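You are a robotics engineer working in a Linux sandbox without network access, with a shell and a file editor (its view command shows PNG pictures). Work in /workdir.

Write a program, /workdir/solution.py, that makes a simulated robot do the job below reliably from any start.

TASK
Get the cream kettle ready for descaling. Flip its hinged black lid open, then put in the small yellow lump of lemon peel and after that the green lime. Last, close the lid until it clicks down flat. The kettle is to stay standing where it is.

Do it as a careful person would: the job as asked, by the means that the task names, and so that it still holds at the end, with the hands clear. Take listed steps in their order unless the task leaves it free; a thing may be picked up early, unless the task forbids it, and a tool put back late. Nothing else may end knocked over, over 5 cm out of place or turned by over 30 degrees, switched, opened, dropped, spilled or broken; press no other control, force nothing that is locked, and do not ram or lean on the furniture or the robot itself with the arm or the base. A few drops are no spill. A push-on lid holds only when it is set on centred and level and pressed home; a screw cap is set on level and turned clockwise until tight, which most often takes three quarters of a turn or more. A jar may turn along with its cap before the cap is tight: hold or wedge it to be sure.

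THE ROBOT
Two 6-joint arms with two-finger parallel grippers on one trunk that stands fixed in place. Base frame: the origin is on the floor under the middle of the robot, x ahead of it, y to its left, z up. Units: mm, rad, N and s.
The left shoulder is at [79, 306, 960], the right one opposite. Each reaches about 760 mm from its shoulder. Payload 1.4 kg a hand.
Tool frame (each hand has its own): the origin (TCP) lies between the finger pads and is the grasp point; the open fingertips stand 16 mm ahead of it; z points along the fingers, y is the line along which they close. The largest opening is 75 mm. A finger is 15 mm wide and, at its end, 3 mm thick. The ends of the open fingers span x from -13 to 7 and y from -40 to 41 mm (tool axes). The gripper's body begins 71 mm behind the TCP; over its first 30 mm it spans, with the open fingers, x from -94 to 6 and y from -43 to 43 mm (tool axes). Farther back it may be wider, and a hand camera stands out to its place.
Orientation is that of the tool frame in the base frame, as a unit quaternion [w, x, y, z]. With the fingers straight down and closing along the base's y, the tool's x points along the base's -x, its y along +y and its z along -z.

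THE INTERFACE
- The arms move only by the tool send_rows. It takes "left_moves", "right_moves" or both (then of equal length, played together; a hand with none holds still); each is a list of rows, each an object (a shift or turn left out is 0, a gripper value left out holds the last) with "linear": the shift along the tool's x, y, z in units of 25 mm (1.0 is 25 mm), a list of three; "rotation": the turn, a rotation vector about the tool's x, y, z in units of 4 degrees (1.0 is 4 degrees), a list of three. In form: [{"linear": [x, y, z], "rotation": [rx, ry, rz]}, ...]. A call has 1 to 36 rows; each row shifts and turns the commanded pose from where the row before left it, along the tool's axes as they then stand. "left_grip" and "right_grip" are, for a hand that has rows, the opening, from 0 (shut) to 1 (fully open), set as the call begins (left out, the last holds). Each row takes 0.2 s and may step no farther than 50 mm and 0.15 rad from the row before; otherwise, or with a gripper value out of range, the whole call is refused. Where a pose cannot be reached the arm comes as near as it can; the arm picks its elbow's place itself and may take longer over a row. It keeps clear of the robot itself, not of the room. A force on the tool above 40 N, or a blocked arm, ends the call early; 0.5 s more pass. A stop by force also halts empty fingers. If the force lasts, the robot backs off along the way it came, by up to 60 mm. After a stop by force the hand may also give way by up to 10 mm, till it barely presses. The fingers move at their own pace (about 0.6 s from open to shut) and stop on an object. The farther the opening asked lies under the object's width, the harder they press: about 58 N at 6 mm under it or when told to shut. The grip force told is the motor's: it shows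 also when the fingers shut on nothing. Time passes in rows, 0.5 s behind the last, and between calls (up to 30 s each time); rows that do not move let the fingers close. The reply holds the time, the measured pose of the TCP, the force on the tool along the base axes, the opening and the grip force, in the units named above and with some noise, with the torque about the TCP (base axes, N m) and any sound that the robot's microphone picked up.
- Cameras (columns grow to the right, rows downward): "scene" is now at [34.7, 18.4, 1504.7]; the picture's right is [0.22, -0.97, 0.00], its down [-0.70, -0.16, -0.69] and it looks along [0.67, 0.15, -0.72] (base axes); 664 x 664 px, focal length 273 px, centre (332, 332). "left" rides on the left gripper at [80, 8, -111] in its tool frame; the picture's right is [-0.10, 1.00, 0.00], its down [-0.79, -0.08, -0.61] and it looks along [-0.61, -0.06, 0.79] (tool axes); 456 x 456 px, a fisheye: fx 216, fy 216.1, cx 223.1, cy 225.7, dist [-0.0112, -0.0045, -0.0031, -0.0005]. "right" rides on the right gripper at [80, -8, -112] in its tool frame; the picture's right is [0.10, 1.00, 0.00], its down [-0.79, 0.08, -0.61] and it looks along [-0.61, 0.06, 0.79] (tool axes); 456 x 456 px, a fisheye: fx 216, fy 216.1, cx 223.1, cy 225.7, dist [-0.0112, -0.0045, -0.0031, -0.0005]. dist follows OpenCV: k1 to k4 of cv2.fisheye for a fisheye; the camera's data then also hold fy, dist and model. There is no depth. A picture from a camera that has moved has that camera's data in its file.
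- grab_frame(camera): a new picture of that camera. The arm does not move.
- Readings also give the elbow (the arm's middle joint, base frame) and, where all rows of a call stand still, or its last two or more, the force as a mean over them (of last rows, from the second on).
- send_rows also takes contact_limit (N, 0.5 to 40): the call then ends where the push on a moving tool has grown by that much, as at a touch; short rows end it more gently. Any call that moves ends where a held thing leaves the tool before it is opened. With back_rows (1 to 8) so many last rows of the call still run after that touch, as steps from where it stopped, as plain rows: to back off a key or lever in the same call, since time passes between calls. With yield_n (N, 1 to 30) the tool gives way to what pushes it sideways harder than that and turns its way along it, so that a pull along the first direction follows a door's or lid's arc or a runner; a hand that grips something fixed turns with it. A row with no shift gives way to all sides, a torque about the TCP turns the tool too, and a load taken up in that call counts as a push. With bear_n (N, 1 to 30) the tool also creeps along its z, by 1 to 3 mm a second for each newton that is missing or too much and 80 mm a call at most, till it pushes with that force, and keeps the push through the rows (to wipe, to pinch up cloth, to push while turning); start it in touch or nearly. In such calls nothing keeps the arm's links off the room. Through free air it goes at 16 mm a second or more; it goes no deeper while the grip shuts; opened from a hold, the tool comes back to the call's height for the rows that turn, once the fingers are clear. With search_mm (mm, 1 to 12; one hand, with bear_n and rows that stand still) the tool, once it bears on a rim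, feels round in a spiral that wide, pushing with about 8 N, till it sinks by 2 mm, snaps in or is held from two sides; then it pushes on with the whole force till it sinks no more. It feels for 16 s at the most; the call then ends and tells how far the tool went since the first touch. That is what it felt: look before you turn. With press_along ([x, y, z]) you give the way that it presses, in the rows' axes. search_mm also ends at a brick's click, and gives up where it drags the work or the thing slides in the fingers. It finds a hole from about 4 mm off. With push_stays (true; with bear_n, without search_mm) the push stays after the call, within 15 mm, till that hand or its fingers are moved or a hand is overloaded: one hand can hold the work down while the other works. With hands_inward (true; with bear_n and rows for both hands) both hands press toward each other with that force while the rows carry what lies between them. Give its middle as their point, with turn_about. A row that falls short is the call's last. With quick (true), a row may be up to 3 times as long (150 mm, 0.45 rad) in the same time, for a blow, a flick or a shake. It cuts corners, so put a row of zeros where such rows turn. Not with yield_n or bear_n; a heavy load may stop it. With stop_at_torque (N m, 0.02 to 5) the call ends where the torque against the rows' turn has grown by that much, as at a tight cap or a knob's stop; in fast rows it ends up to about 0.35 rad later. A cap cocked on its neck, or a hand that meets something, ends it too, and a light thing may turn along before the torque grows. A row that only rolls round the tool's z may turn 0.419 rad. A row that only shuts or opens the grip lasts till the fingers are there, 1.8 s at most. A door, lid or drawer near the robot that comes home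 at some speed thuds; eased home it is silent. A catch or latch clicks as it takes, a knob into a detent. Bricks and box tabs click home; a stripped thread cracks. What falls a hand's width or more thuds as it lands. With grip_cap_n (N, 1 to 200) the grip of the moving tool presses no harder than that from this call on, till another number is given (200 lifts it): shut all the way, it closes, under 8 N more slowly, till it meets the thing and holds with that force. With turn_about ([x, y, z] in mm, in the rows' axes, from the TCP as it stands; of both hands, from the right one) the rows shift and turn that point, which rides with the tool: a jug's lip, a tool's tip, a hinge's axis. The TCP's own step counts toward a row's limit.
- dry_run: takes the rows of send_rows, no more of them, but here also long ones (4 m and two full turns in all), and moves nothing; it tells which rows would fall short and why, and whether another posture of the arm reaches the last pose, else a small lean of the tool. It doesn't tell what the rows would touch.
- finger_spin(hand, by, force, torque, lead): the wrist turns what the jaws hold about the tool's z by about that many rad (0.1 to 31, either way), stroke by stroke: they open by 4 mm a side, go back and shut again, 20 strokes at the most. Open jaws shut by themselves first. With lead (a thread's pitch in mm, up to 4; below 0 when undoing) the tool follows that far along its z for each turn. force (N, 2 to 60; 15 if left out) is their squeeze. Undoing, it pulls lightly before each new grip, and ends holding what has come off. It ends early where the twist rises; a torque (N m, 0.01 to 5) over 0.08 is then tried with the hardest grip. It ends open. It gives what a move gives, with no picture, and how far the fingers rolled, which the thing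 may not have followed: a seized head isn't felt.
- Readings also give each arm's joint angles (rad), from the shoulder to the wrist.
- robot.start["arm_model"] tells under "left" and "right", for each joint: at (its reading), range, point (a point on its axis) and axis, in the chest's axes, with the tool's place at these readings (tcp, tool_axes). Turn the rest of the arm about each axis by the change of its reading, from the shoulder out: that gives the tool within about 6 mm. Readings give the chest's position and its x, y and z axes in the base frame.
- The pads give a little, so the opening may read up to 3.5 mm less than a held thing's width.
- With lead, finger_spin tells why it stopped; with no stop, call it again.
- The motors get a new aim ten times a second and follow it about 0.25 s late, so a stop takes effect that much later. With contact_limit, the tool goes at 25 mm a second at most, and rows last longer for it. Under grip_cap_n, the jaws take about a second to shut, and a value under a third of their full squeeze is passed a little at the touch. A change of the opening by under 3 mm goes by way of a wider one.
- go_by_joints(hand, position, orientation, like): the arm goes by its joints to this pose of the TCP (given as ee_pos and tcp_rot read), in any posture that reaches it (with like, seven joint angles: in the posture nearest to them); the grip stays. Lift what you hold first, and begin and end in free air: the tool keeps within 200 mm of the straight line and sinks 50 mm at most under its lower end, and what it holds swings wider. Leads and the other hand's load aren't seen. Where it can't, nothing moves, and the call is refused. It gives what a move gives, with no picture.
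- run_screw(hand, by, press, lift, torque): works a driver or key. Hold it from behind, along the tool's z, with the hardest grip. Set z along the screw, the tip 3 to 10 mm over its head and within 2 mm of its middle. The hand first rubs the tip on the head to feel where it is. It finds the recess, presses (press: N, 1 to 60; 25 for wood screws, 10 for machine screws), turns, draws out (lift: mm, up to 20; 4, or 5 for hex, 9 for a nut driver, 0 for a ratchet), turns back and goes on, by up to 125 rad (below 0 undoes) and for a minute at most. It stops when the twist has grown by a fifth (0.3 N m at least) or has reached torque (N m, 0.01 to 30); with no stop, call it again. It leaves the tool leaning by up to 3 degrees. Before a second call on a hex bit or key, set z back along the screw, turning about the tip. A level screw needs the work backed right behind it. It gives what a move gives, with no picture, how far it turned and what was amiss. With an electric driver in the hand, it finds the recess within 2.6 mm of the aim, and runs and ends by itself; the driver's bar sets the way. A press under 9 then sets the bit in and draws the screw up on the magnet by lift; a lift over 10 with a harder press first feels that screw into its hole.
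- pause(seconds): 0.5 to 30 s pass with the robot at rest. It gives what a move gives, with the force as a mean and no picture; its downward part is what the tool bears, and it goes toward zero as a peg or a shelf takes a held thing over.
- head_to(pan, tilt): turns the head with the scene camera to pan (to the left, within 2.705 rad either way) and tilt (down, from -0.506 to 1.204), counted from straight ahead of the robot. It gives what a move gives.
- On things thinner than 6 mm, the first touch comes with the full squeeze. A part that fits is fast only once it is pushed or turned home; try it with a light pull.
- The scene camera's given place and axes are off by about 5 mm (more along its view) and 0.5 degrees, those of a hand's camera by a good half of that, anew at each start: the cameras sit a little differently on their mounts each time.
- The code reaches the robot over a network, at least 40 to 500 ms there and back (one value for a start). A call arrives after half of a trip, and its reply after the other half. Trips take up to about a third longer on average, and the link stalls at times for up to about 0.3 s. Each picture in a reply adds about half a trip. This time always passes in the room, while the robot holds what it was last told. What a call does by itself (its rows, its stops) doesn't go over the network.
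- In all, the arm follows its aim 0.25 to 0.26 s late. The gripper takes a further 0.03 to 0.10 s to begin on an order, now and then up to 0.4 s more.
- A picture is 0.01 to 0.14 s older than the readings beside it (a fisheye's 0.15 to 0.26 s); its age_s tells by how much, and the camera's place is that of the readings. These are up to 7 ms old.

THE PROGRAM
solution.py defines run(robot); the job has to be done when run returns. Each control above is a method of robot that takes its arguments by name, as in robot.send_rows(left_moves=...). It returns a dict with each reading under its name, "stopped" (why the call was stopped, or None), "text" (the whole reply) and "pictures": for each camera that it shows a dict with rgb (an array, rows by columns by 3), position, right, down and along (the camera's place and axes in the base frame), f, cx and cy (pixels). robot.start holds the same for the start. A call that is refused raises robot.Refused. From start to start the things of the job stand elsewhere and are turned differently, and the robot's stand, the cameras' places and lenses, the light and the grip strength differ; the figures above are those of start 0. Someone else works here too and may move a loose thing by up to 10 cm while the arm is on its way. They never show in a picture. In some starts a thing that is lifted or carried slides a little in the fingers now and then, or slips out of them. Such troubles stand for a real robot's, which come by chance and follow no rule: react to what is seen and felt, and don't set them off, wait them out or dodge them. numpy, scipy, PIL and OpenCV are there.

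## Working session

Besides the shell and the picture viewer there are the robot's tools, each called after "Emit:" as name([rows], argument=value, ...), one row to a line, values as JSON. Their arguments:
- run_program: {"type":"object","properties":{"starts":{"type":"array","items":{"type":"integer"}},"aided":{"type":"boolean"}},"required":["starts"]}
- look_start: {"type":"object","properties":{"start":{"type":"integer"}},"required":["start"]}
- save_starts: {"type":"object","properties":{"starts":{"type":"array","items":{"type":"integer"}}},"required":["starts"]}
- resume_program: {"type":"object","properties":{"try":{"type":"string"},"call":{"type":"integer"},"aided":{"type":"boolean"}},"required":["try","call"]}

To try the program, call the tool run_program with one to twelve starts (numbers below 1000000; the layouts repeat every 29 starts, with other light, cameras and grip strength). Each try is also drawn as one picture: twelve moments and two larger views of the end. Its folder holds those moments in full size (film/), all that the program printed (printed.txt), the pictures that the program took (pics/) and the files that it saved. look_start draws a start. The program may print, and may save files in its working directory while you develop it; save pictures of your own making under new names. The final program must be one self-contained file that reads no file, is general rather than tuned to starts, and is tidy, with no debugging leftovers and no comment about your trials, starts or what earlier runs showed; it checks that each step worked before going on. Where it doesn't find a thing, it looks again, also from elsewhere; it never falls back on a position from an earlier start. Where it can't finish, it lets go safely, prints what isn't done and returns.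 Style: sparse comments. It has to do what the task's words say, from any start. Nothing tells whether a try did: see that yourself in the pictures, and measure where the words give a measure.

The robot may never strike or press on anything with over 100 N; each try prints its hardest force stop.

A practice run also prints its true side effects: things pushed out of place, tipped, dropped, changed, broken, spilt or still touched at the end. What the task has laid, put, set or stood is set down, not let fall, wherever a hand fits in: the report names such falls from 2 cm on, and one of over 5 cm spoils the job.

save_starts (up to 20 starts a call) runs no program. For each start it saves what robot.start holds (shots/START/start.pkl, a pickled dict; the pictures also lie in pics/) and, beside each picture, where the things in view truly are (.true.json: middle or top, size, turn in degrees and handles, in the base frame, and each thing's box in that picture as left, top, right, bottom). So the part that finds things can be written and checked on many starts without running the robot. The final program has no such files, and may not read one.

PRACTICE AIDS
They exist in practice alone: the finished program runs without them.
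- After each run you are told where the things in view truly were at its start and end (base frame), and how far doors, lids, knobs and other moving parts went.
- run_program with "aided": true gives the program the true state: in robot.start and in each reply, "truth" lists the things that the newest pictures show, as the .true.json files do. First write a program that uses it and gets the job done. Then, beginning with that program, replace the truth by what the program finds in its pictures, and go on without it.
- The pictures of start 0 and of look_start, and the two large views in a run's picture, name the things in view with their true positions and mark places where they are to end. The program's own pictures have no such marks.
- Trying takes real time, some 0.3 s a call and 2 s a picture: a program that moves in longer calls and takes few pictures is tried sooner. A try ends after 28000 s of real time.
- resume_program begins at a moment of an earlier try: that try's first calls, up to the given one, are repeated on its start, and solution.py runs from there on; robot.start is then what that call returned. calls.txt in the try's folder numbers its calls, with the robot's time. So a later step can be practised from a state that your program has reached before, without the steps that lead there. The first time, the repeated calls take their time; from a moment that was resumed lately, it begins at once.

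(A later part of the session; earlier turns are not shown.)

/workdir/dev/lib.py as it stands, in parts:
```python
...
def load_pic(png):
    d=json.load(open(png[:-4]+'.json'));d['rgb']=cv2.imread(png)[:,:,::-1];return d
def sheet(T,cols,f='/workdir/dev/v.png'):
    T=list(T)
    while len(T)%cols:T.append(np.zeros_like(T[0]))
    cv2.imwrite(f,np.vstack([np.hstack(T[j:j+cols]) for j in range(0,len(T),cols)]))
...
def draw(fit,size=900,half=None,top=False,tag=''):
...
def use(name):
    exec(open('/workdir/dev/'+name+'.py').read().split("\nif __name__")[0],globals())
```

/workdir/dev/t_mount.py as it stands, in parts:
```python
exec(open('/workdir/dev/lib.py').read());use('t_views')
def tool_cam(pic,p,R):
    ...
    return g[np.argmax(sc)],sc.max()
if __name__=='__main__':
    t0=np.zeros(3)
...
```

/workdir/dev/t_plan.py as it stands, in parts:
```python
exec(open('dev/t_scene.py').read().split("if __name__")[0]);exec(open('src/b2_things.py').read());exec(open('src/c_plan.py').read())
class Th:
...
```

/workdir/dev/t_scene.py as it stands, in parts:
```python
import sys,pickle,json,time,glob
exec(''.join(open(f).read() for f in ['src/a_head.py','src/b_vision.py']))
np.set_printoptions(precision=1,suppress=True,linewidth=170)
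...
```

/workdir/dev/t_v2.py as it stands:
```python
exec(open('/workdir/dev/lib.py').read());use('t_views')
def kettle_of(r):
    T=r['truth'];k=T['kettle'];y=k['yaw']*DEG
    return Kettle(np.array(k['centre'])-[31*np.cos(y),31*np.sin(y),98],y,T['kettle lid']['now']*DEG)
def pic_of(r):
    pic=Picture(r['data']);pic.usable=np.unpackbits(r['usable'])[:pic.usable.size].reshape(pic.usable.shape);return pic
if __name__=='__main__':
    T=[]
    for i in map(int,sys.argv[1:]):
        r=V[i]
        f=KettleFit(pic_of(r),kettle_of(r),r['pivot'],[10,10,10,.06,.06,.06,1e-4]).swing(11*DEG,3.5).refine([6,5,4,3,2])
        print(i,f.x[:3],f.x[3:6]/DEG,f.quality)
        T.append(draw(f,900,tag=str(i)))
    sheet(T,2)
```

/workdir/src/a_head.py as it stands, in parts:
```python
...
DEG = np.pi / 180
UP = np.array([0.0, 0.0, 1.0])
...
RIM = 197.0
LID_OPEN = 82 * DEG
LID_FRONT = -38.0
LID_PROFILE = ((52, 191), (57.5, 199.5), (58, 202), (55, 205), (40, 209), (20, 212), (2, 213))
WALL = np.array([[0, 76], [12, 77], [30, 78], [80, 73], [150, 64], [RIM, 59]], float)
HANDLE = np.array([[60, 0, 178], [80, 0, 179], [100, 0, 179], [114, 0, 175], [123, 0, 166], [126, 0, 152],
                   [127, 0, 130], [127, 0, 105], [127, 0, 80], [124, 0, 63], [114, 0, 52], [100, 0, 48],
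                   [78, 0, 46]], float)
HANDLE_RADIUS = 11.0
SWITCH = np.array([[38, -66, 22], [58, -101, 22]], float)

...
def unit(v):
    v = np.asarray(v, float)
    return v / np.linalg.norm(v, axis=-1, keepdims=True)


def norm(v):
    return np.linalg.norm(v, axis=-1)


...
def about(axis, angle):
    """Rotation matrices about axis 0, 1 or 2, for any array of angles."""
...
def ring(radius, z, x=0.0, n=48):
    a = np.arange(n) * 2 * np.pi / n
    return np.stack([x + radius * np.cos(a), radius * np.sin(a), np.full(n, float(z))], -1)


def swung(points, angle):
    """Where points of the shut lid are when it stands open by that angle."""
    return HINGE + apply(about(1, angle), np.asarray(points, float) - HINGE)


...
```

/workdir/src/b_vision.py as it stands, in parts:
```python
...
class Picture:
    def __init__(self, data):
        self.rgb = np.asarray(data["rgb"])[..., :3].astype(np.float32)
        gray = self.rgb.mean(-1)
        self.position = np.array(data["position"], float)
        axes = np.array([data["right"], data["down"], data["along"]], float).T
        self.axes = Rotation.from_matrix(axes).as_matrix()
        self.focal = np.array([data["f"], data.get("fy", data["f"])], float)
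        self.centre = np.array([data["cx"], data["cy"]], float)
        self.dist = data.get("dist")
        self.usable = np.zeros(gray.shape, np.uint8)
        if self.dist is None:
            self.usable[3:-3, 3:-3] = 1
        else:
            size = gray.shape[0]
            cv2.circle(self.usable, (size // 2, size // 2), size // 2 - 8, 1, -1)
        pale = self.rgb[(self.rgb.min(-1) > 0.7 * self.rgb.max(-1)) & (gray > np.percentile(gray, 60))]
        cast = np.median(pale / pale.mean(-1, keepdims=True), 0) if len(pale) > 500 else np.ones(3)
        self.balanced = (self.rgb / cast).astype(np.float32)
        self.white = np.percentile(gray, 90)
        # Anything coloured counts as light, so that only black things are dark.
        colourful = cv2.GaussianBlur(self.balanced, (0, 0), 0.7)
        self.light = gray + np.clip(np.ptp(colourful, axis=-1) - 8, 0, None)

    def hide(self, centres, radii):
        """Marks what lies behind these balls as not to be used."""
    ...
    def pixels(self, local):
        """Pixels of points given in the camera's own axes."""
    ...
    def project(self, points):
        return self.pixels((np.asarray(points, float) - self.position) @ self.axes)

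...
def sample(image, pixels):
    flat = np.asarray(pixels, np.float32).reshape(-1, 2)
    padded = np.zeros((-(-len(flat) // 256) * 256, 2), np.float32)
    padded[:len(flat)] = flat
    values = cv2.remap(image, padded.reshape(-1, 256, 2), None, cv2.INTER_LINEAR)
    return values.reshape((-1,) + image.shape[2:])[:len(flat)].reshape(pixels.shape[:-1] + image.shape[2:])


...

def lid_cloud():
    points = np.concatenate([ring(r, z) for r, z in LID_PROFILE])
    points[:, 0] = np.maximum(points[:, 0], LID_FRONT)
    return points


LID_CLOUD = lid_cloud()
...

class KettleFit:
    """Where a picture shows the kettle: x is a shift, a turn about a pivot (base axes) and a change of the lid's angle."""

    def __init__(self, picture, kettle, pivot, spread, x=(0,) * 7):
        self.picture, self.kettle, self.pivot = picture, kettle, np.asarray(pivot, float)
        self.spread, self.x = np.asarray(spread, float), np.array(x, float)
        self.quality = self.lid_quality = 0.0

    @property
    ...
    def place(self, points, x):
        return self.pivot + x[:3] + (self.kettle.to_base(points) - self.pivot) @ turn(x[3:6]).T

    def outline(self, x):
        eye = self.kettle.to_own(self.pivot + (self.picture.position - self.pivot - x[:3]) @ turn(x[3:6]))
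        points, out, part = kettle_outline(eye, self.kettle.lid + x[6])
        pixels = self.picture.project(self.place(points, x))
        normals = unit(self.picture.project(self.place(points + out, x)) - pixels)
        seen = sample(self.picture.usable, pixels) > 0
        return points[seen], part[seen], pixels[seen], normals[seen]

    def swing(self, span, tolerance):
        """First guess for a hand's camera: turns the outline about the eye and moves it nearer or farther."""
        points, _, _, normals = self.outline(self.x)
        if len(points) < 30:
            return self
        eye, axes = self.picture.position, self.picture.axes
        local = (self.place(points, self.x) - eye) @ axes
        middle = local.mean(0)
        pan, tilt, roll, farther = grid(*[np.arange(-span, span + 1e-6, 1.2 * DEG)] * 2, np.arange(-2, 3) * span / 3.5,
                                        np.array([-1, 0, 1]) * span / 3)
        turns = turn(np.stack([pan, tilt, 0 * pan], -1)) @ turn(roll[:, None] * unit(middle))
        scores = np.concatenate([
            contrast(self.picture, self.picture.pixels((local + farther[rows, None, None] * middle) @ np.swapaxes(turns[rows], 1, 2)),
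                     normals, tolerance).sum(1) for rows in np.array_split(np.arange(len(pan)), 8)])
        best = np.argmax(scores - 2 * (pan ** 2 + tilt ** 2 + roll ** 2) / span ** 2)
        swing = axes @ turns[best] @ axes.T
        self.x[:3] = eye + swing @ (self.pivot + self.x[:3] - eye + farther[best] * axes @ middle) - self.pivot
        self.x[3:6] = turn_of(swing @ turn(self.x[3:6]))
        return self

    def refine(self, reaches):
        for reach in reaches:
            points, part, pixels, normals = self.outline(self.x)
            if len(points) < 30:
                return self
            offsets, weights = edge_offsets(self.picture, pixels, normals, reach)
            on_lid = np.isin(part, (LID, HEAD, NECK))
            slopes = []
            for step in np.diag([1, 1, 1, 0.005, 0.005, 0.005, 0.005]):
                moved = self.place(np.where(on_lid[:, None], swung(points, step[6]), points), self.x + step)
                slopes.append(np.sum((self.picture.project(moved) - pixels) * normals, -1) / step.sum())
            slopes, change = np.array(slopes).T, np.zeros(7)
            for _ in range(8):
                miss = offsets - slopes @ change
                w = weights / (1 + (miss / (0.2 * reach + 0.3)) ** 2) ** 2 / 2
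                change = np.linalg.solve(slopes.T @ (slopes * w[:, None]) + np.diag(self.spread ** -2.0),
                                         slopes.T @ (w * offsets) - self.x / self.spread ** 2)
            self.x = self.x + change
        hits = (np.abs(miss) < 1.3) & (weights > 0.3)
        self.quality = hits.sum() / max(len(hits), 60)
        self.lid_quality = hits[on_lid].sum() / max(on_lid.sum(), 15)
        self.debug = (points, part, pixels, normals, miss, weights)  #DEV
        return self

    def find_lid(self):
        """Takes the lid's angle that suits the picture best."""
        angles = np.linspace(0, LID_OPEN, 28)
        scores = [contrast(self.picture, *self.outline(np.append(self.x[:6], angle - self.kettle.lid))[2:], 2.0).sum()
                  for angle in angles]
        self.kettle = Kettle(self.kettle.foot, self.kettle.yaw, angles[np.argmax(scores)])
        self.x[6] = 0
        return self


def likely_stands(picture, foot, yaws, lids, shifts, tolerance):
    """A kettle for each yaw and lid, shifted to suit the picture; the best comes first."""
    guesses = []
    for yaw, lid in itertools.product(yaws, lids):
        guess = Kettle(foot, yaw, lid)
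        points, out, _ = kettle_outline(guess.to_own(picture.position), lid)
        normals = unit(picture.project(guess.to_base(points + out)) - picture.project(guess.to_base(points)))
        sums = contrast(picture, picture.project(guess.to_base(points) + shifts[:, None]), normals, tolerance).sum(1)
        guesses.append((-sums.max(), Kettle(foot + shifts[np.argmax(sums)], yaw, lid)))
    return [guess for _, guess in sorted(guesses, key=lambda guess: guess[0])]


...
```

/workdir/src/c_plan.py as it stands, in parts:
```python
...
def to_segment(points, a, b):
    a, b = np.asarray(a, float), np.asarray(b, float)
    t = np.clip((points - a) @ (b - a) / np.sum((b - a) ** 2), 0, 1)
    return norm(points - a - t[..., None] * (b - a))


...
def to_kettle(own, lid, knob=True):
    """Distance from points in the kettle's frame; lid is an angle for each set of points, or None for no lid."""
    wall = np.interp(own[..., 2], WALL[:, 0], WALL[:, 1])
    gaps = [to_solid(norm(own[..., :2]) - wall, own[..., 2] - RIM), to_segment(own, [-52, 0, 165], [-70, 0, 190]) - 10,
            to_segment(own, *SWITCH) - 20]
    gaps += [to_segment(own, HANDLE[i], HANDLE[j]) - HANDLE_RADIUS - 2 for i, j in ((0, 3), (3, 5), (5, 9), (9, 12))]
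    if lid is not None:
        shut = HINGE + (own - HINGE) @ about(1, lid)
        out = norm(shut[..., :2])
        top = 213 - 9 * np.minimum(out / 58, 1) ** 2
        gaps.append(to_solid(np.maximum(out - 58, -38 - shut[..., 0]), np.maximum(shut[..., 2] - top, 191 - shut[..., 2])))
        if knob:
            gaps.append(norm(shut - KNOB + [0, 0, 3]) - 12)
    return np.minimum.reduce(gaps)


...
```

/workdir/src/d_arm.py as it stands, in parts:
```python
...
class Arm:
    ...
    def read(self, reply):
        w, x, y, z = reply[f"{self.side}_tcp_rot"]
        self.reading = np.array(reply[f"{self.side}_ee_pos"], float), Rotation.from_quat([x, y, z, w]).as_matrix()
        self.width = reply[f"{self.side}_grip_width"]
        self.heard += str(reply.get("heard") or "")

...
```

```bash
cd /workdir; cp -r src src_v1; python3 - <<'EOF'
import re
s=open('src/a_head.py').read()
a=s.index('LID_FRONT =');b=s.index('SWITCH =')
s=s[:a]+'''WALL = np.array([[0, 76], [12, 77], [30, 78], [80, 73], [150, 64], [RIM, 59]], float)
# x, z and half the thickness along the handle.
HANDLE = np.array([[60, 178, 10], [80, 179, 10], [100, 179, 10], [114, 175, 10], [123, 166, 11], [126, 152, 11], [127, 130, 11],
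                   [127, 105, 11], [127, 80, 11], [124, 63, 10], [114, 52, 10], [100, 48, 10], [78, 46, 10]], float)
SPINE = np.insert(HANDLE[:, :2], 1, 0, axis=1)
'''+s[b:]
open('src/a_head.py','w').write(s)
s=open('src/c_plan.py').read()
s=s.replace('to_segment(own, HANDLE[i], HANDLE[j]) - HANDLE_RADIUS - 2','to_segment(own, SPINE[i], SPINE[j]) - 14')
open('src/c_plan.py','w').write(s)

s=open('src/b_vision.py').read()
s=s.replace('''        self.light = gray + np.clip(np.ptp(colourful, axis=-1) - 8, 0, None)
''','''        self.light = gray + np.clip(np.ptp(colourful, axis=-1) - 8, 0, None)
        self.cream = 0.4 * gray + 2.5 * np.clip(colourful[..., :2].min(-1) - colourful[..., 2] + 12, 0, 60)
''')
a=s.index('def lid_cloud');b=s.index('class KettleFit')
s=s[:a]+'''#SHAPE
MOUTH, LID, HEAD, NECK, PIN, BASE, PADDLE, GRIP, GAUGE, SEAM, LIP, SIDE = range(12)


def wall_at(z):
    return np.interp(z, WALL[:, 0], WALL[:, 1])


def on_wall(bearing, z):
    return np.stack(np.broadcast_arrays(wall_at(z) * np.cos(bearing), wall_at(z) * np.sin(bearing), z), -1)


def behind_body(points, eye):
    steps = points[:, None] + unit(eye - points)[:, None] * np.arange(5, 260, 6)[:, None]
    return ((norm(steps[..., :2]) < wall_at(steps[..., 2]) - 1) & (steps[..., 2] < RIM - 3)).any(1)


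def resampled(line, at):
    return np.stack([np.interp(at, np.arange(len(line)), column) for column in line.T], -1)


def kettle_outline(eye, lid):
    """Points on the kettle's edges as seen from eye (kettle frame), the ways from dark to light there, and their parts."""
    ahead = unit([0, 0, 170] - eye)
    across = unit(np.cross(ahead, UP))
    view = np.array([across, np.cross(ahead, across), ahead])

    def flat(points):
        local = (points - eye) @ view.T
        return (500 * local[:, :2] / np.maximum(local[:, 2:], 10)).astype(np.float32)

    def convex(cloud, spacing):
        hull = cloud[cv2.convexHull(flat(cloud), returnPoints=False)[:, 0]]
        closed = np.vstack([hull, hull[:1]])
        along = np.concatenate([[0], np.cumsum(norm(np.diff(flat(closed), axis=0)))]) * norm(cloud.mean(0) - eye) / 500
        at = np.interp(np.arange(spacing / 2, along[-1], spacing), along, np.arange(len(along)))
        points = resampled(closed, at)
        out = unit(np.cross(np.diff(closed, axis=0)[at.astype(int)], points - eye))
        return points, out * np.sign(np.sum(out * (points - cloud.mean(0)), -1))[:, None], flat(hull)

    def facing(points, out, least=0.25):
        front = np.sum(unit(points[:, :2]) * unit(eye[:2] - points[:, :2]), -1) > least
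        return points[front], np.broadcast_to(out, points.shape)[front]

    parts = [convex(*c) for c in ((MOUTH_CLOUD, 6), (swung(LID_CLOUD, lid), 5), (swung(HEAD_CLOUD, lid), 2.5),
                                  (swung(NECK_CLOUD, lid), 2.5), (PIN_CLOUD, 4), (BASE_CLOUD, 8), (PADDLE_CLOUD, 5))]
    hulls = [part[2] for part in parts[:BASE]]
    parts = [part[:2] for part in parts]

    at = np.arange(0.4, len(HANDLE) - 1.3, 0.34)
    spine, thick = resampled(SPINE, at), resampled(HANDLE, at)[:, 2:]
    side = unit(np.cross(np.gradient(spine, axis=0), spine - eye))
    half = norm(side * np.hstack([thick, thick * HANDLE_WIDTH, thick]))
    parts.append((np.vstack([spine + half[:, None] * side, spine - half[:, None] * side]), np.vstack([side, -side])))

    parts += [facing(*GAUGE_EDGE, 0.4), facing(ring(*SEAM_AT, n=60), UP), facing(MOUTH_CLOUD[:72], -UP, 0.1)]
    z = np.arange(16, RIM - 12, 5.0)
    taper = (wall_at(z + 4) - wall_at(z - 4)) / 8
    aside = np.arccos(np.clip((wall_at(z) + taper * (eye[2] - z)) / norm(eye[:2]), -1, 1))
    sides = np.concatenate([on_wall(np.arctan2(eye[1], eye[0]) + way * aside, z) for way in (1, -1)])
    sides = sides[(sides[:, 2] < 160) | (sides[:, 0] > -35)]
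    parts.append((sides, -unit(sides * [1, 1, 0])))

    kept = []
    for part, (points, out) in enumerate(parts):
        probe = points + 1.5 * out
        keep = ~behind_body(probe, eye) | (part in (GAUGE, SIDE))
        keep &= (norm(np.cross(unit(probe - eye)[:, None], spine - eye)) > half).all(1)
        for other, hull in enumerate(hulls):
            if other != part and (other, part) != (MOUTH, LIP):
                keep &= np.array([cv2.pointPolygonTest(hull, (x, y), False) < 0 for x, y in flat(probe).tolist()], bool)
        if part == BASE:
            keep &= points[:, 2] < 2
        if part == MOUTH:
            keep &= (points[:, 2] > RIM - 1) & (norm(eye) > 550)
        kept.append((points[keep], out[keep], np.full(keep.sum(), part)))
    return [np.concatenate(k) for k in zip(*kept)]


def tone(picture, pixels, on_cream):
    """The brightness at these pixels; along the body's edges, how cream they are."""
    return np.where(on_cream, sample(picture.cream, pixels), sample(picture.light, pixels))


def contrast(picture, pixels, normals, part, reach):
    """How well the pixels lie on edges from dark to light, each from -0.65 to 0.75."""
    inner, outer = (tone(picture, pixels + way * normals, part >= LIP) for way in (-reach, reach))
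    return (np.clip((outer - inner) / (outer + inner + 25) / np.where(part >= LIP, 0.2, 0.35), -0.4, 1) - 0.25) * sample(picture.usable, pixels)


def edge_offsets(picture, pixels, normals, part, reach):
    """Offset along each normal to the best edge from dark to light, and that edge's strength."""
    steps = np.arange(-reach - 2, reach + 2.01, 0.5)
    along = normals[:, None, ::-1] * [1, -1]
    line = pixels[:, None] + normals[:, None] * steps[:, None]
    profile = sum(tone(picture, line + k * along, part[:, None] >= LIP) for k in (-1, 0, 1)) / 3
    rise = profile[:, 6:-2] - profile[:, 2:-6]
    strength = (profile[:, 8:] - profile[:, :-8]) / (profile[:, 8:] + profile[:, :-8] + 25) * np.where(part >= LIP, 1.8, 1)[:, None]
    steps = steps[4:-4]
    peak = np.zeros(rise.shape, bool)
    peak[:, 1:-1] = (rise[:, 1:-1] >= rise[:, 2:]) & (rise[:, 1:-1] > rise[:, :-2])
    best = np.argmax(peak * np.clip(strength, 0, 0.45) * (1 - 0.5 * (steps / reach) ** 2), 1).clip(1, len(steps) - 2)
    rows = np.arange(len(best))
    low, mid, high = (rise[rows, best + k] for k in (-1, 0, 1))
    fine = np.clip(0.25 * (low - high) / np.minimum(low - 2 * mid + high, -1e-3), -0.25, 0.25)
    return steps[best] + fine, np.clip(strength[rows, best] / 0.3, 0, 1) * peak[rows, best]


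'''+s[b:]
s=s.replace("points, _, _, normals = self.outline(self.x)","points, part, _, normals = self.outline(self.x)")
s=s.replace("normals, tolerance).sum(1) for rows","normals, part, tolerance).sum(1) for rows")
s=s.replace("edge_offsets(self.picture, pixels, normals, reach)","edge_offsets(self.picture, pixels, normals, part, reach)")
s=s.replace('''        scores = [contrast(self.picture, *self.outline(np.append(self.x[:6], angle - self.kettle.lid))[2:], 2.0).sum()
                  for angle in angles]''','''        outlines = [self.outline(np.append(self.x[:6], angle - self.kettle.lid)) for angle in angles]
        scores = [contrast(self.picture, pixels, normals, part, 2.0).sum() for _, part, pixels, normals in outlines]''')
s=s.replace("points, out, _ = kettle_outline(guess","points, out, part = kettle_outline(guess").replace("normals, tolerance).sum(1)\n        guesses","normals, part, tolerance).sum(1)\n        guesses")
open('src/b_vision.py','w').write(s)
EOF
cat > dev/shape.py <<'EOF'
# parametric shape: name -> (value, prior sd)
P0=dict(w0=(77,2),w1=(78,0.15),w2=(73,3),w3=(64,3),w4=(59,3),w5=(68.5,3),
 rim_r=(59,3),rim_lo=(193.5,3),rim_hi=(198,1),spout=(19,3),spout_w=(0.3,0.1),
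 l0r=(52,4),l0z=(196,4),l1r=(57.5,2),l1z=(199.5,2),l2r=(58,2),l2z=(202,1),l3z=(205,2),l4z=(209,2),l5z=(212,2),l6z=(213,1.5),lx=(0,3),lfront=(-41,4),lch=(56,4),lcha=(0.9,0.2),
 kx=(-13,0.4),h0r=(9,2),h0z=(221,2),h1r=(11.5,1),h1z=(224,1.5),h2z=(227,1.5),h3r=(10,2),h3z=(229,2),nr=(5,1.5),
 pr=(3.5,1.5),pl=(15,4),br=(76,3),sr=(77,3),sz=(11.5,3),
 p0=(98,3),p1=(128,3),pw=(12,2),pz0=(19,2),pz1=(25,2),pa=(-60*DEG,0.03),
 ga=(-90*DEG,0.2),gw=(13,3),gz0=(40,10),gz1=(135,10),hw=(1.1,0.2),hx=(62,0.4),hz=(199,0.4))
H0=HANDLE.copy()
for i in range(len(H0)):P0[f'hn{i}']=(0,4);P0[f'ht{i}']=(H0[i,2],2)
NAMES=list(P0);V0=np.array([P0[n][0] for n in NAMES],float);SD=np.array([P0[n][1] for n in NAMES],float)
def set_shape(v):
    global WALL,HANDLE,SPINE,HANDLE_WIDTH,LID_CLOUD,HEAD_CLOUD,NECK_CLOUD,MOUTH_CLOUD,BASE_CLOUD,PADDLE_CLOUD,PIN_CLOUD,GAUGE_EDGE,SEAM_AT,HINGE
    p=type('P',(),dict(zip(NAMES,v)))
    HINGE=np.array([p.hx,0,p.hz])
    WALL=np.array([[12,p.w0],[30,p.w1],[80,p.w2],[115,p.w5],[150,p.w3],[RIM,p.w4]])
    t=unit(np.gradient(H0[:,:2],axis=0));n=t[:,::-1]*[-1,1]
    HANDLE=np.column_stack([H0[:,:2]+n*np.array([getattr(p,f'hn{i}') for i in range(len(H0))])[:,None],[getattr(p,f'ht{i}') for i in range(len(H0))]])
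    SPINE=np.insert(HANDLE[:,:2],1,0,axis=1);HANDLE_WIDTH=p.hw
    c=np.concatenate([ring(r,z,p.lx,72) for r,z in ((p.l0r,p.l0z),(p.l1r,p.l1z),(p.l2r,p.l2z),(55,p.l3z),(40,p.l4z),(20,p.l5z),(2,p.l6z))])
    for s in (1,-1):
        d=np.array([-np.cos(p.lcha),s*np.sin(p.lcha),0]);c=c-np.maximum(c@d-p.lch,0)[:,None]*d
    c[:,0]=np.maximum(c[:,0],p.lfront);LID_CLOUD=c
    HEAD_CLOUD=np.concatenate([ring(r,z,p.kx,24) for r,z in ((p.h0r,p.h0z),(p.h1r,p.h1z),(p.h1r,p.h2z),(p.h3r,p.h3z))])
    NECK_CLOUD=np.concatenate([ring(p.nr,z,p.kx,16) for z in (210,222)])
    a=np.arange(72)*5*DEG;r=p.rim_r+p.spout*np.exp(-((a-np.pi)/p.spout_w)**2)
    MOUTH_CLOUD=np.concatenate([np.stack([r*np.cos(a),r*np.sin(a),0*a+z],-1) for z in (p.rim_lo,p.rim_hi)])
    PIN_CLOUD=HINGE+np.concatenate([ring(p.pr,y,n=12) for y in (-p.pl,p.pl)])[:,[0,2,1]]
    BASE_CLOUD=np.concatenate([ring(p.br,0),ring(p.br,11)]);SEAM_AT=(p.sr,p.sz)
    PADDLE_CLOUD=np.array(list(itertools.product((p.p0,p.p1),(-p.pw,p.pw),(p.pz0,p.pz1))),float)@about(2,p.pa).T
    z=p.gz0+(p.gz1-p.gz0)*(np.arange(12)+.5)/12;u=np.array([-.7,-.25,.25,.7])
    pts=[on_wall(p.ga+s*p.gw/wall_at(z),z) for s in (1,-1)]+[on_wall(p.ga+u*p.gw/wall_at(zz),zz) for zz in (p.gz0,p.gz1)]
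    out=[np.tile(d,(len(q),1)) for d,q in zip(([1.,0,0],[-1.,0,0],-UP,UP),pts)]
    GAUGE_EDGE=(np.concatenate(pts),np.concatenate(out))
VS=V0.copy()
if os.path.exists('/workdir/dev/shape.pkl'):
    d=pickle.load(open('/workdir/dev/shape.pkl','rb'));VS=np.array([d.get(n,x) for n,x in zip(NAMES,V0)])
set_shape(VS)
EOF
cat >> dev/lib.py <<'EOF'
if 'LID_CLOUD' not in globals(): use('shape')
EOF
python3 dev/t_v2.py 21 48 84 69 57 12
```

```text
21 [11.9  4.9 -5.8] [-1.1  2.1 -1.5] 0.6010362694300518
48 [ 0.5 -6.1  6.5] [ 1.4 -2.5 -0.6] 0.7056277056277056
84 [-7.8 -8.8  9.5] [-1.1 -3.2  0.6] 0.82
69 [-7.7  7.2 10. ] [ 0.3 -3.5  0.1] 0.7017543859649122
57 [-6.9  3.5  9. ] [ 0.5 -3.5  2.2] 0.6172839506172839
12 [-12.4   9.5   9.3] [-1.1  1.4 -0.2] 0.615819209039548
```

View /workdir/dev/v.png

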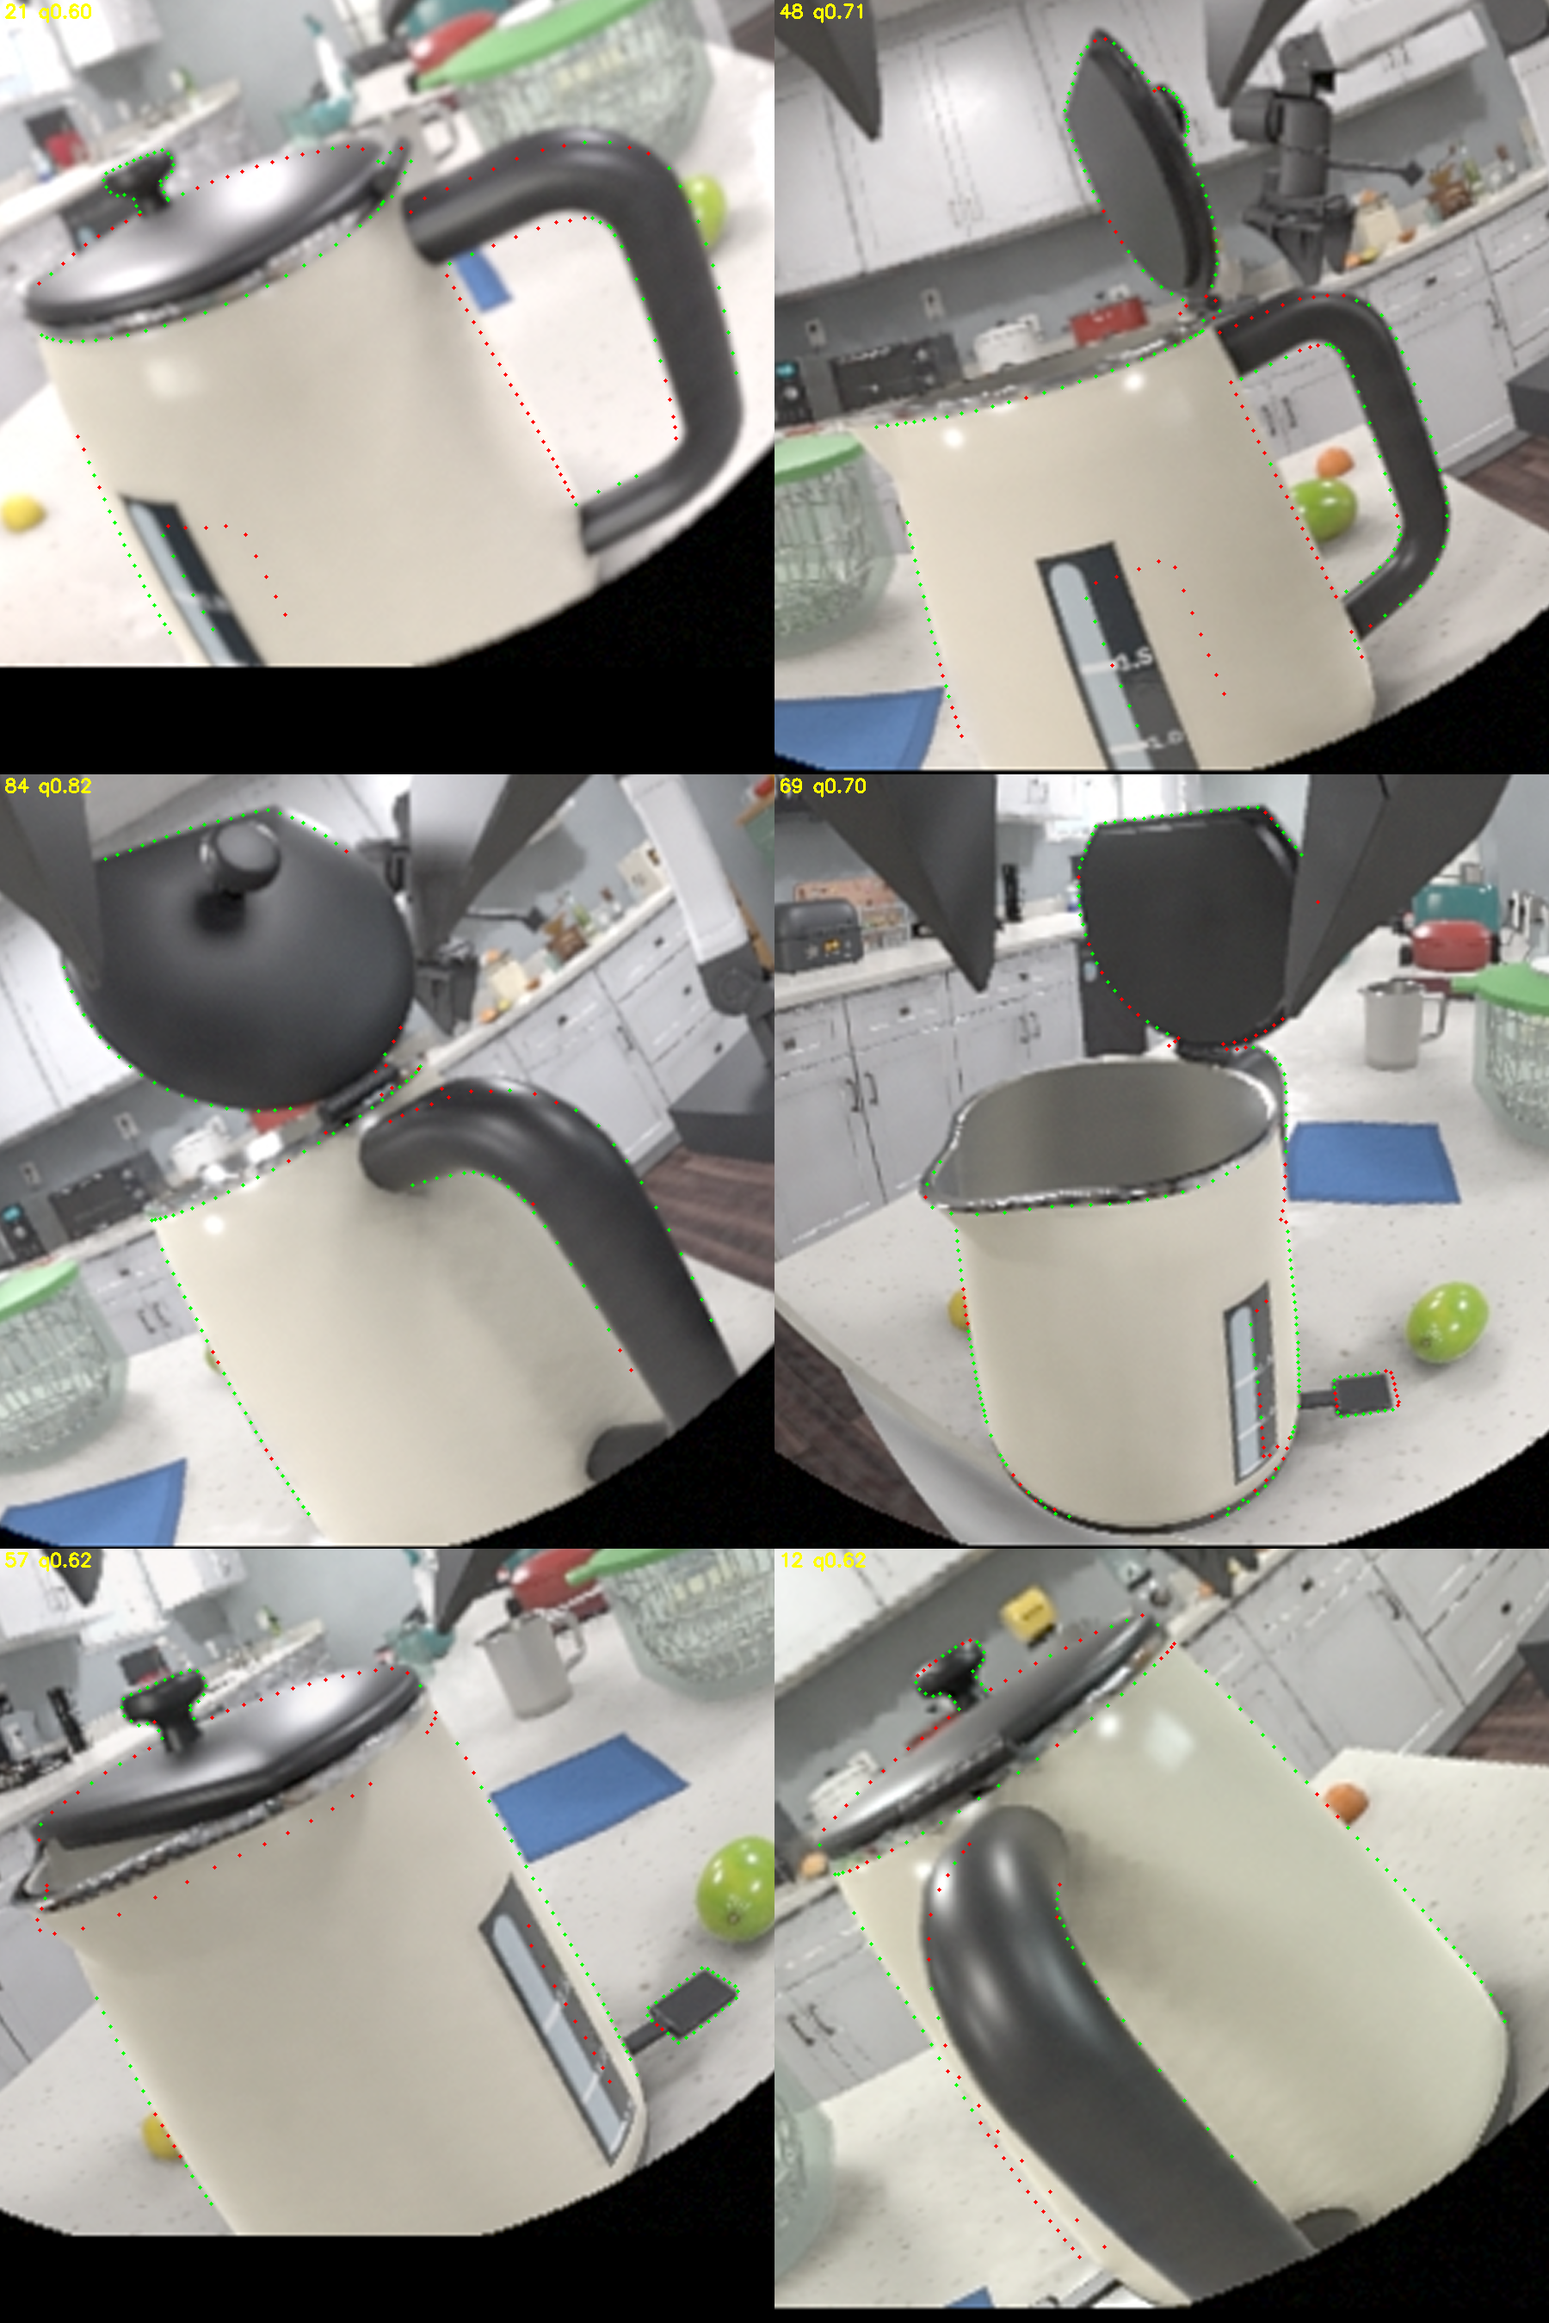

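```bash
cd /workdir; python3 - <<'EOF'
s=open('dev/shape.py').read()
s=s.replace("spout_w=(0.3,0.1),","spout_w=(0.3,0.1),rise=(3,3),").replace("ga=(-90*DEG,0.2),gw=(13,3),gz0=(40,10),gz1=(135,10)","ga=(-103*DEG,0.2),gw=(13,3),gz0=(33,10),gz1=(141,10)")
s=s.replace("0*a+z],-1)","z+p.rise*(r-p.rim_r)/p.spout],-1)")
s=s.replace("H0=HANDLE.copy()","H0=np.array([[60, 180, 10], [80, 181, 10], [100, 181, 10], [114, 177, 10], [123, 167, 11], [127, 152, 11], [128, 130, 11],[128, 105, 11], [128, 80, 11], [125, 63, 10], [114, 52, 10], [100, 48, 10], [78, 46, 10]], float)")
open('dev/shape.py','w').write(s)
EOF
cat > dev/bundle.py <<'EOF'
exec(open('/workdir/dev/lib.py').read());use('t_v2')
from multiprocessing import Pool
from scipy.spatial import cKDTree
cv2.setNumThreads(1)
F=[]
for i,r in enumerate(V):
    if r['tag']=='kettle':
        k=kettle_of(r)
        if k.lid>1:k.lid=82*DEG
        F.append(KettleFit(pic_of(r),k,r['pivot'],[8,8,8,.04,.04,.04,1e-4 if k.lid<1 else 0.003]));F[-1].i=i
NH=len(F)
for s in range(1000,1040):
    T={t['name']:t for t in (lambda j:j if isinstance(j,list) else j['things'])(json.load(open(f'/workdir/shots/{s}/pics/000_scene.true.json')))}
    pic=Picture(load_pic(f'/workdir/shots/{s}/pics/000_scene.png'))
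    F.append(KettleFit(pic,kettle_of(dict(truth=T)),pic.position,[4,4,5,.006,.006,.006,1e-4]));F[-1].i=s
def init(j):
    f=F[j]
    if j<NH:f.swing(9*DEG,3.5).refine([6,5,4,3,2])
    else:f.swing(1.2*DEG,2.5).refine([3,3,2,2])
    return f.x,f.quality
def lin(a):
    j,v,x,reach=a;f=F[j];set_shape(v);f.x=x;f.refine([reach]);x=f.x
    points,part,px,n=f.outline(x)
    off,w=edge_offsets(f.picture,px,n,part,reach)
    w=w/(1+(off/(0.3*reach+0.2))**2)**2/2*(1 if j<NH else 0.3)
    on=np.isin(part,(LID,HEAD,NECK))
    A=np.array([np.sum((f.picture.project(f.place(np.where(on[:,None],swung(points,e[6]),points),x+e))-px)*n,-1)/e.sum() for e in np.diag([1,1,1,.005,.005,.005,.005])/5]).T
    B=[]
    for e in np.diag(SD*0.01):
        set_shape(v+e);_,p2,px2,_=f.outline(x)
        d,i=cKDTree(np.column_stack([px2,100*p2])).query(np.column_stack([px,100*part]))
        B.append(np.where(d<1,np.sum((px2[i]-px)*n,-1),0)/e.sum())
    B=np.array(B).T;B=np.where(np.abs(B*SD*0.01)>0.35,0,B)
    pr=f.spread**-2.
    Hi=np.linalg.inv(A.T@(A*w[:,None])+np.diag(pr));Hxv=A.T@(B*w[:,None]);gx=A.T@(w*off)-pr*x
    return x,f.quality,B.T@(B*w[:,None])-Hxv.T@Hi@Hxv,B.T@(w*off)-Hxv.T@Hi@gx,Hi,Hxv,gx,[(np.sum((np.abs(off)<1.3)&(w>0.02)&(part==k)),np.sum(part==k)) for k in range(12)]
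if __name__=='__main__':
    with Pool(2) as pool:
        R=pool.map(init,range(len(F)));X=[r[0] for r in R];print(np.round([r[1] for r in R],2).tolist())
        v=VS.copy()
        for reach in map(float,sys.argv[1:]):
            t=time.time();R=pool.map(lin,[(j,v,X[j],reach) for j in range(len(F))])
            H=sum(r[2] for r in R)+np.diag(SD**-2.);g=sum(r[3] for r in R)-(v-V0)/SD**2
            dv=np.linalg.solve(H+np.diag(4/SD**2),g);v=v+dv;X=[r[0]+r[4]@(r[6]-r[5]@dv) for r in R]
            c=np.sum([r[7] for r in R[:NH]],0)
            print(reach,round(time.time()-t),'q',np.mean([r[1] for r in R[:NH]]).round(3),np.mean([r[1] for r in R[NH:]]).round(3),(c[:,0]/np.maximum(c[:,1],1)).round(2).tolist(),flush=True)
            pickle.dump(dict(zip(NAMES,v)),open('/workdir/dev/shape.pkl','wb'));pickle.dump({f.i:x for f,x in zip(F,X)},open('/workdir/dev/poses.pkl','wb'))
    print(' '.join(f'{n}={a:.2f}±{s:.1f}' for n,a,s in zip(NAMES,v,np.sqrt(np.diag(np.linalg.inv(H))))))
    print([(f.i,round(r[1],2)) for f,r in zip(F[:NH],R)])
EOF
OMP_NUM_THREADS=1 python3 dev/bundle.py 5 4 4 3 3 2.5 2
```

```text
[0.65, 0.56, 0.63, 0.62, 0.76, 0.54, 0.63, 0.64, 0.63, 0.78, 0.67, 0.75, 0.64, 0.51, 0.58, 0.62, 0.65, 0.6, 0.54, 0.71, 0.78, 0.77, 0.73, 0.66, 0.53, 0.58, 0.67, 0.65, 0.64, 0.57, 0.74, 0.78, 0.7, 0.54, 0.72, 0.69, 0.64, 0.7, 0.6, 0.64, 0.71, 0.67, 0.78, 0.8, 0.74, 0.7, 0.71, 0.71, 0.74, 0.57, 0.63, 0.5, 0.78, 0.3, 0.82, 0.65, 0.65, 0.7, 0.68, 0.67, 0.67, 0.65, 0.79, 0.79, 0.75, 0.87, 0.81, 0.87, 0.93, 0.79, 0.88, 0.69, 0.78, 0.81, 0.72, 0.65, 0.83, 0.74, 0.73, 0.85, 0.83, 0.82, 0.61, 0.67, 0.82, 0.91, 0.84, 0.79, 0.86, 0.72, 0.77, 0.78, 0.73, 0.73, 0.87, 0.75, 0.84, 0.93, 0.79, 0.91]
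5.0 31 q 0.665 0.791 [0.0, 0.74, 0.75, 0.83, 0.59, 0.37, 0.61, 0.69, 0.58, 0.66, 0.7, 0.68]
4.0 33 q 0.759 0.832 [0.0, 0.8, 0.82, 0.93, 0.77, 0.43, 0.77, 0.88, 0.66, 0.76, 0.79, 0.79]
4.0 32 q 0.786 0.838 [0.0, 0.81, 0.82, 0.94, 0.84, 0.47, 0.82, 0.92, 0.74, 1.0, 0.79, 0.82]
3.0 32 q 0.798 0.845 [0.0, 0.82, 0.83, 0.94, 0.89, 0.47, 0.81, 0.94, 0.89, 1.0, 0.82, 0.81]
3.0 32 q 0.798 0.844 [0.0, 0.82, 0.82, 0.95, 0.89, 0.45, 0.79, 0.94, 0.9, 1.0, 0.82, 0.81]
2.5 38 q 0.796 0.847 [0.0, 0.81, 0.81, 0.94, 0.88, 0.44, 0.79, 0.95, 0.91, 1.0, 0.83, 0.8]
2.0 31 q 0.797 0.849 [0.0, 0.81, 0.8, 0.91, 0.89, 0.42, 0.78, 0.95, 0.91, 1.0, 0.84, 0.8]
w0=77.26±0.2 w1=78.00±0.1 w2=72.71±0.2 w3=65.21±0.2 w4=59.47±0.3 w5=68.75±0.2 rim_r=59.50±0.3 rim_lo=194.00±0.2 rim_hi=197.77±0.7 spout=19.02±0.8 spout_w=0.29±0.0 rise=0.50±0.3 l0r=52.51±0.7 l0z=193.49±0.4 l1r=58.73±0.2 l1z=199.58±0.5 l2r=58.71±0.2 l2z=201.37±0.3 l3z=203.87±0.2 l4z=207.21±0.3 l5z=209.56±0.5 l6z=211.73±0.8 lx=-0.06±0.2 lfront=-41.75±0.2 lch=58.30±0.3 lcha=0.93±0.0 kx=-12.77±0.2 h0r=9.63±0.5 h0z=218.91±0.3 h1r=11.66±0.2 h1z=222.12±0.6 h2z=225.35±0.5 h3r=9.63±0.6 h3z=227.03±0.3 nr=5.28±0.2 pr=3.18±0.2 pl=13.80±0.3 br=76.13±0.4 sr=74.85±1.2 sz=10.89±1.5 p0=97.06±0.5 p1=125.26±0.4 pw=11.70±0.5 pz0=21.04±0.8 pz1=25.71±0.8 pa=-1.05±0.0 ga=-1.78±0.0 gw=12.05±0.1 gz0=35.52±1.3 gz1=146.42±0.4 hw=1.02±0.0 hx=61.66±0.1 hz=199.91±0.1 hn0=-1.64±0.4 ht0=11.50±0.3 hn1=-0.27±0.3 ht1=11.42±0.2 hn2=0.42±0.3 ht2=11.44±0.1 hn3=-2.65±0.2 ht3=11.47±0.1 hn4=-3.70±0.2 ht4=11.51±0.1 hn5=-4.59±0.2 ht5=11.42±0.1 hn6=-4.64±0.3 ht6=11.13±0.1 hn7=-3.20±0.3 ht7=10.74±0.2 hn8=-1.51±0.3 ht8=10.45±0.2 hn9=0.10±0.5 ht9=10.52±0.3 hn10=1.72±0.6 ht10=10.76±0.3 hn11=3.54±0.7 ht11=10.99±0.4 hn12=5.88±1.3 ht12=10.76±0.8
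[(0, np.float64(0.86)), (1, np.float64(0.78)), (2, np.float64(0.83)), (3, np.float64(0.65)), (4, np.float64(0.85)), (5, np.float64(0.68)), (12, np.float64(0.87)), (13, np.float64(0.9)), (14, np.float64(0.78)), (15, np.float64(0.82)), (16, np.float64(0.76)), (17, np.float64(0.79)), (18, np.float64(0.91)), (19, np.float64(0.55)), (20, np.float64(0.75)), (21, np.float64(0.82)), (22, np.float64(0.78)), (23, np.float64(0.71)), (30, np.float64(0.66)), (31, np.float64(0.79)), (32, np.float64(0.94)), (33, np.float64(0.81)), (34, np.float64(0.76)), (35, np.float64(0.77)), (36, np.float64(0.83)), (37, np.float64(0.75)), (38, np.float64(0.74)), (39, np.float64(0.85)), (40, np.float64(0.87)), (41, np.float64(0.75)), (48, np.float64(0.82)), (49, np.float64(0.81)), (50, np.float64(0.82)), (51, np.float64(0.83)), (52, np.float64(0.84)), (53, np.float64(0.87)), (54, np.float64(0.83)), (55, np.float64(0.8)), (56, np.float64(0.72)), (57, np.float64(0.75)), (58, np.float64(0.88)), (59, np.float64(0.85)), (66, np.float64(0.87)), (67, np.float64(0.92)), (68, np.float64(0.93)), (69, np.float64(0.85)), (70, np.float64(0.89)), (71, np.float64(0.9)), (72, np.float64(0.87)), (73, np.float64(0.75)), (74, np.float64(0.69)), (75, np.float64(0.63)), (76, np.float64(0.83)), (77, np.float64(0.48)), (84, np.float64(0.91)), (85, np.float64(0.73)), (86, np.float64(0.81)), (87, np.float64(0.83)), (88, np.float64(0.78)), (89, np.float64(0.71))]
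```

```bash
cd /workdir; cat > dev/t_v3.py <<'EOF'
exec(open('/workdir/dev/lib.py').read());use('t_v2')
X=pickle.load(open('/workdir/dev/poses.pkl','rb'))
T=[]
for i in map(int,sys.argv[1:]):
    r=V[i]
    f=KettleFit(pic_of(r),kettle_of(r),r['pivot'],[8,8,8,.04,.04,.04,1e-4],X[i]).refine([2,2])
    print(i,f.x[:3],f.x[3:6]/DEG,f.quality)
    T.append(draw(f,620,tag=str(i)))
sheet(T,3)
EOF
python3 dev/t_v3.py 77 19 75 3 30 5 74 89 56
```

```text
77 [  9.3  -3.5 -13.6] [-1.2  0.7 -0.9] 0.34
19 [-4.6 -2.3  2.9] [-2.2  2.6  0.1] 0.5287356321839081
75 [  8.  -11.2 -13.2] [-4.5  4.2 -1.4] 0.5
3 [-2.8  1.3  0.7] [-2.6 -0.1  0.4] 0.6666666666666666
30 [-0.4 -0.3 -3.9] [-2.6  4.5  1.2] 0.6616915422885572
5 [ 1.  -0.8 -1.1] [-1.  -2.7  0.6] 0.6134453781512605
74 [-10.8  -7.3  18.7] [-3.3 -2.4 -0.7] 0.5406976744186046
89 [ 14.  -11.4 -15.9] [-2.8  4.2  0.1] 0.6894736842105263
56 [-7.  -1.5 15.3] [-2.6 -1.  -1.3] 0.7058823529411765
```

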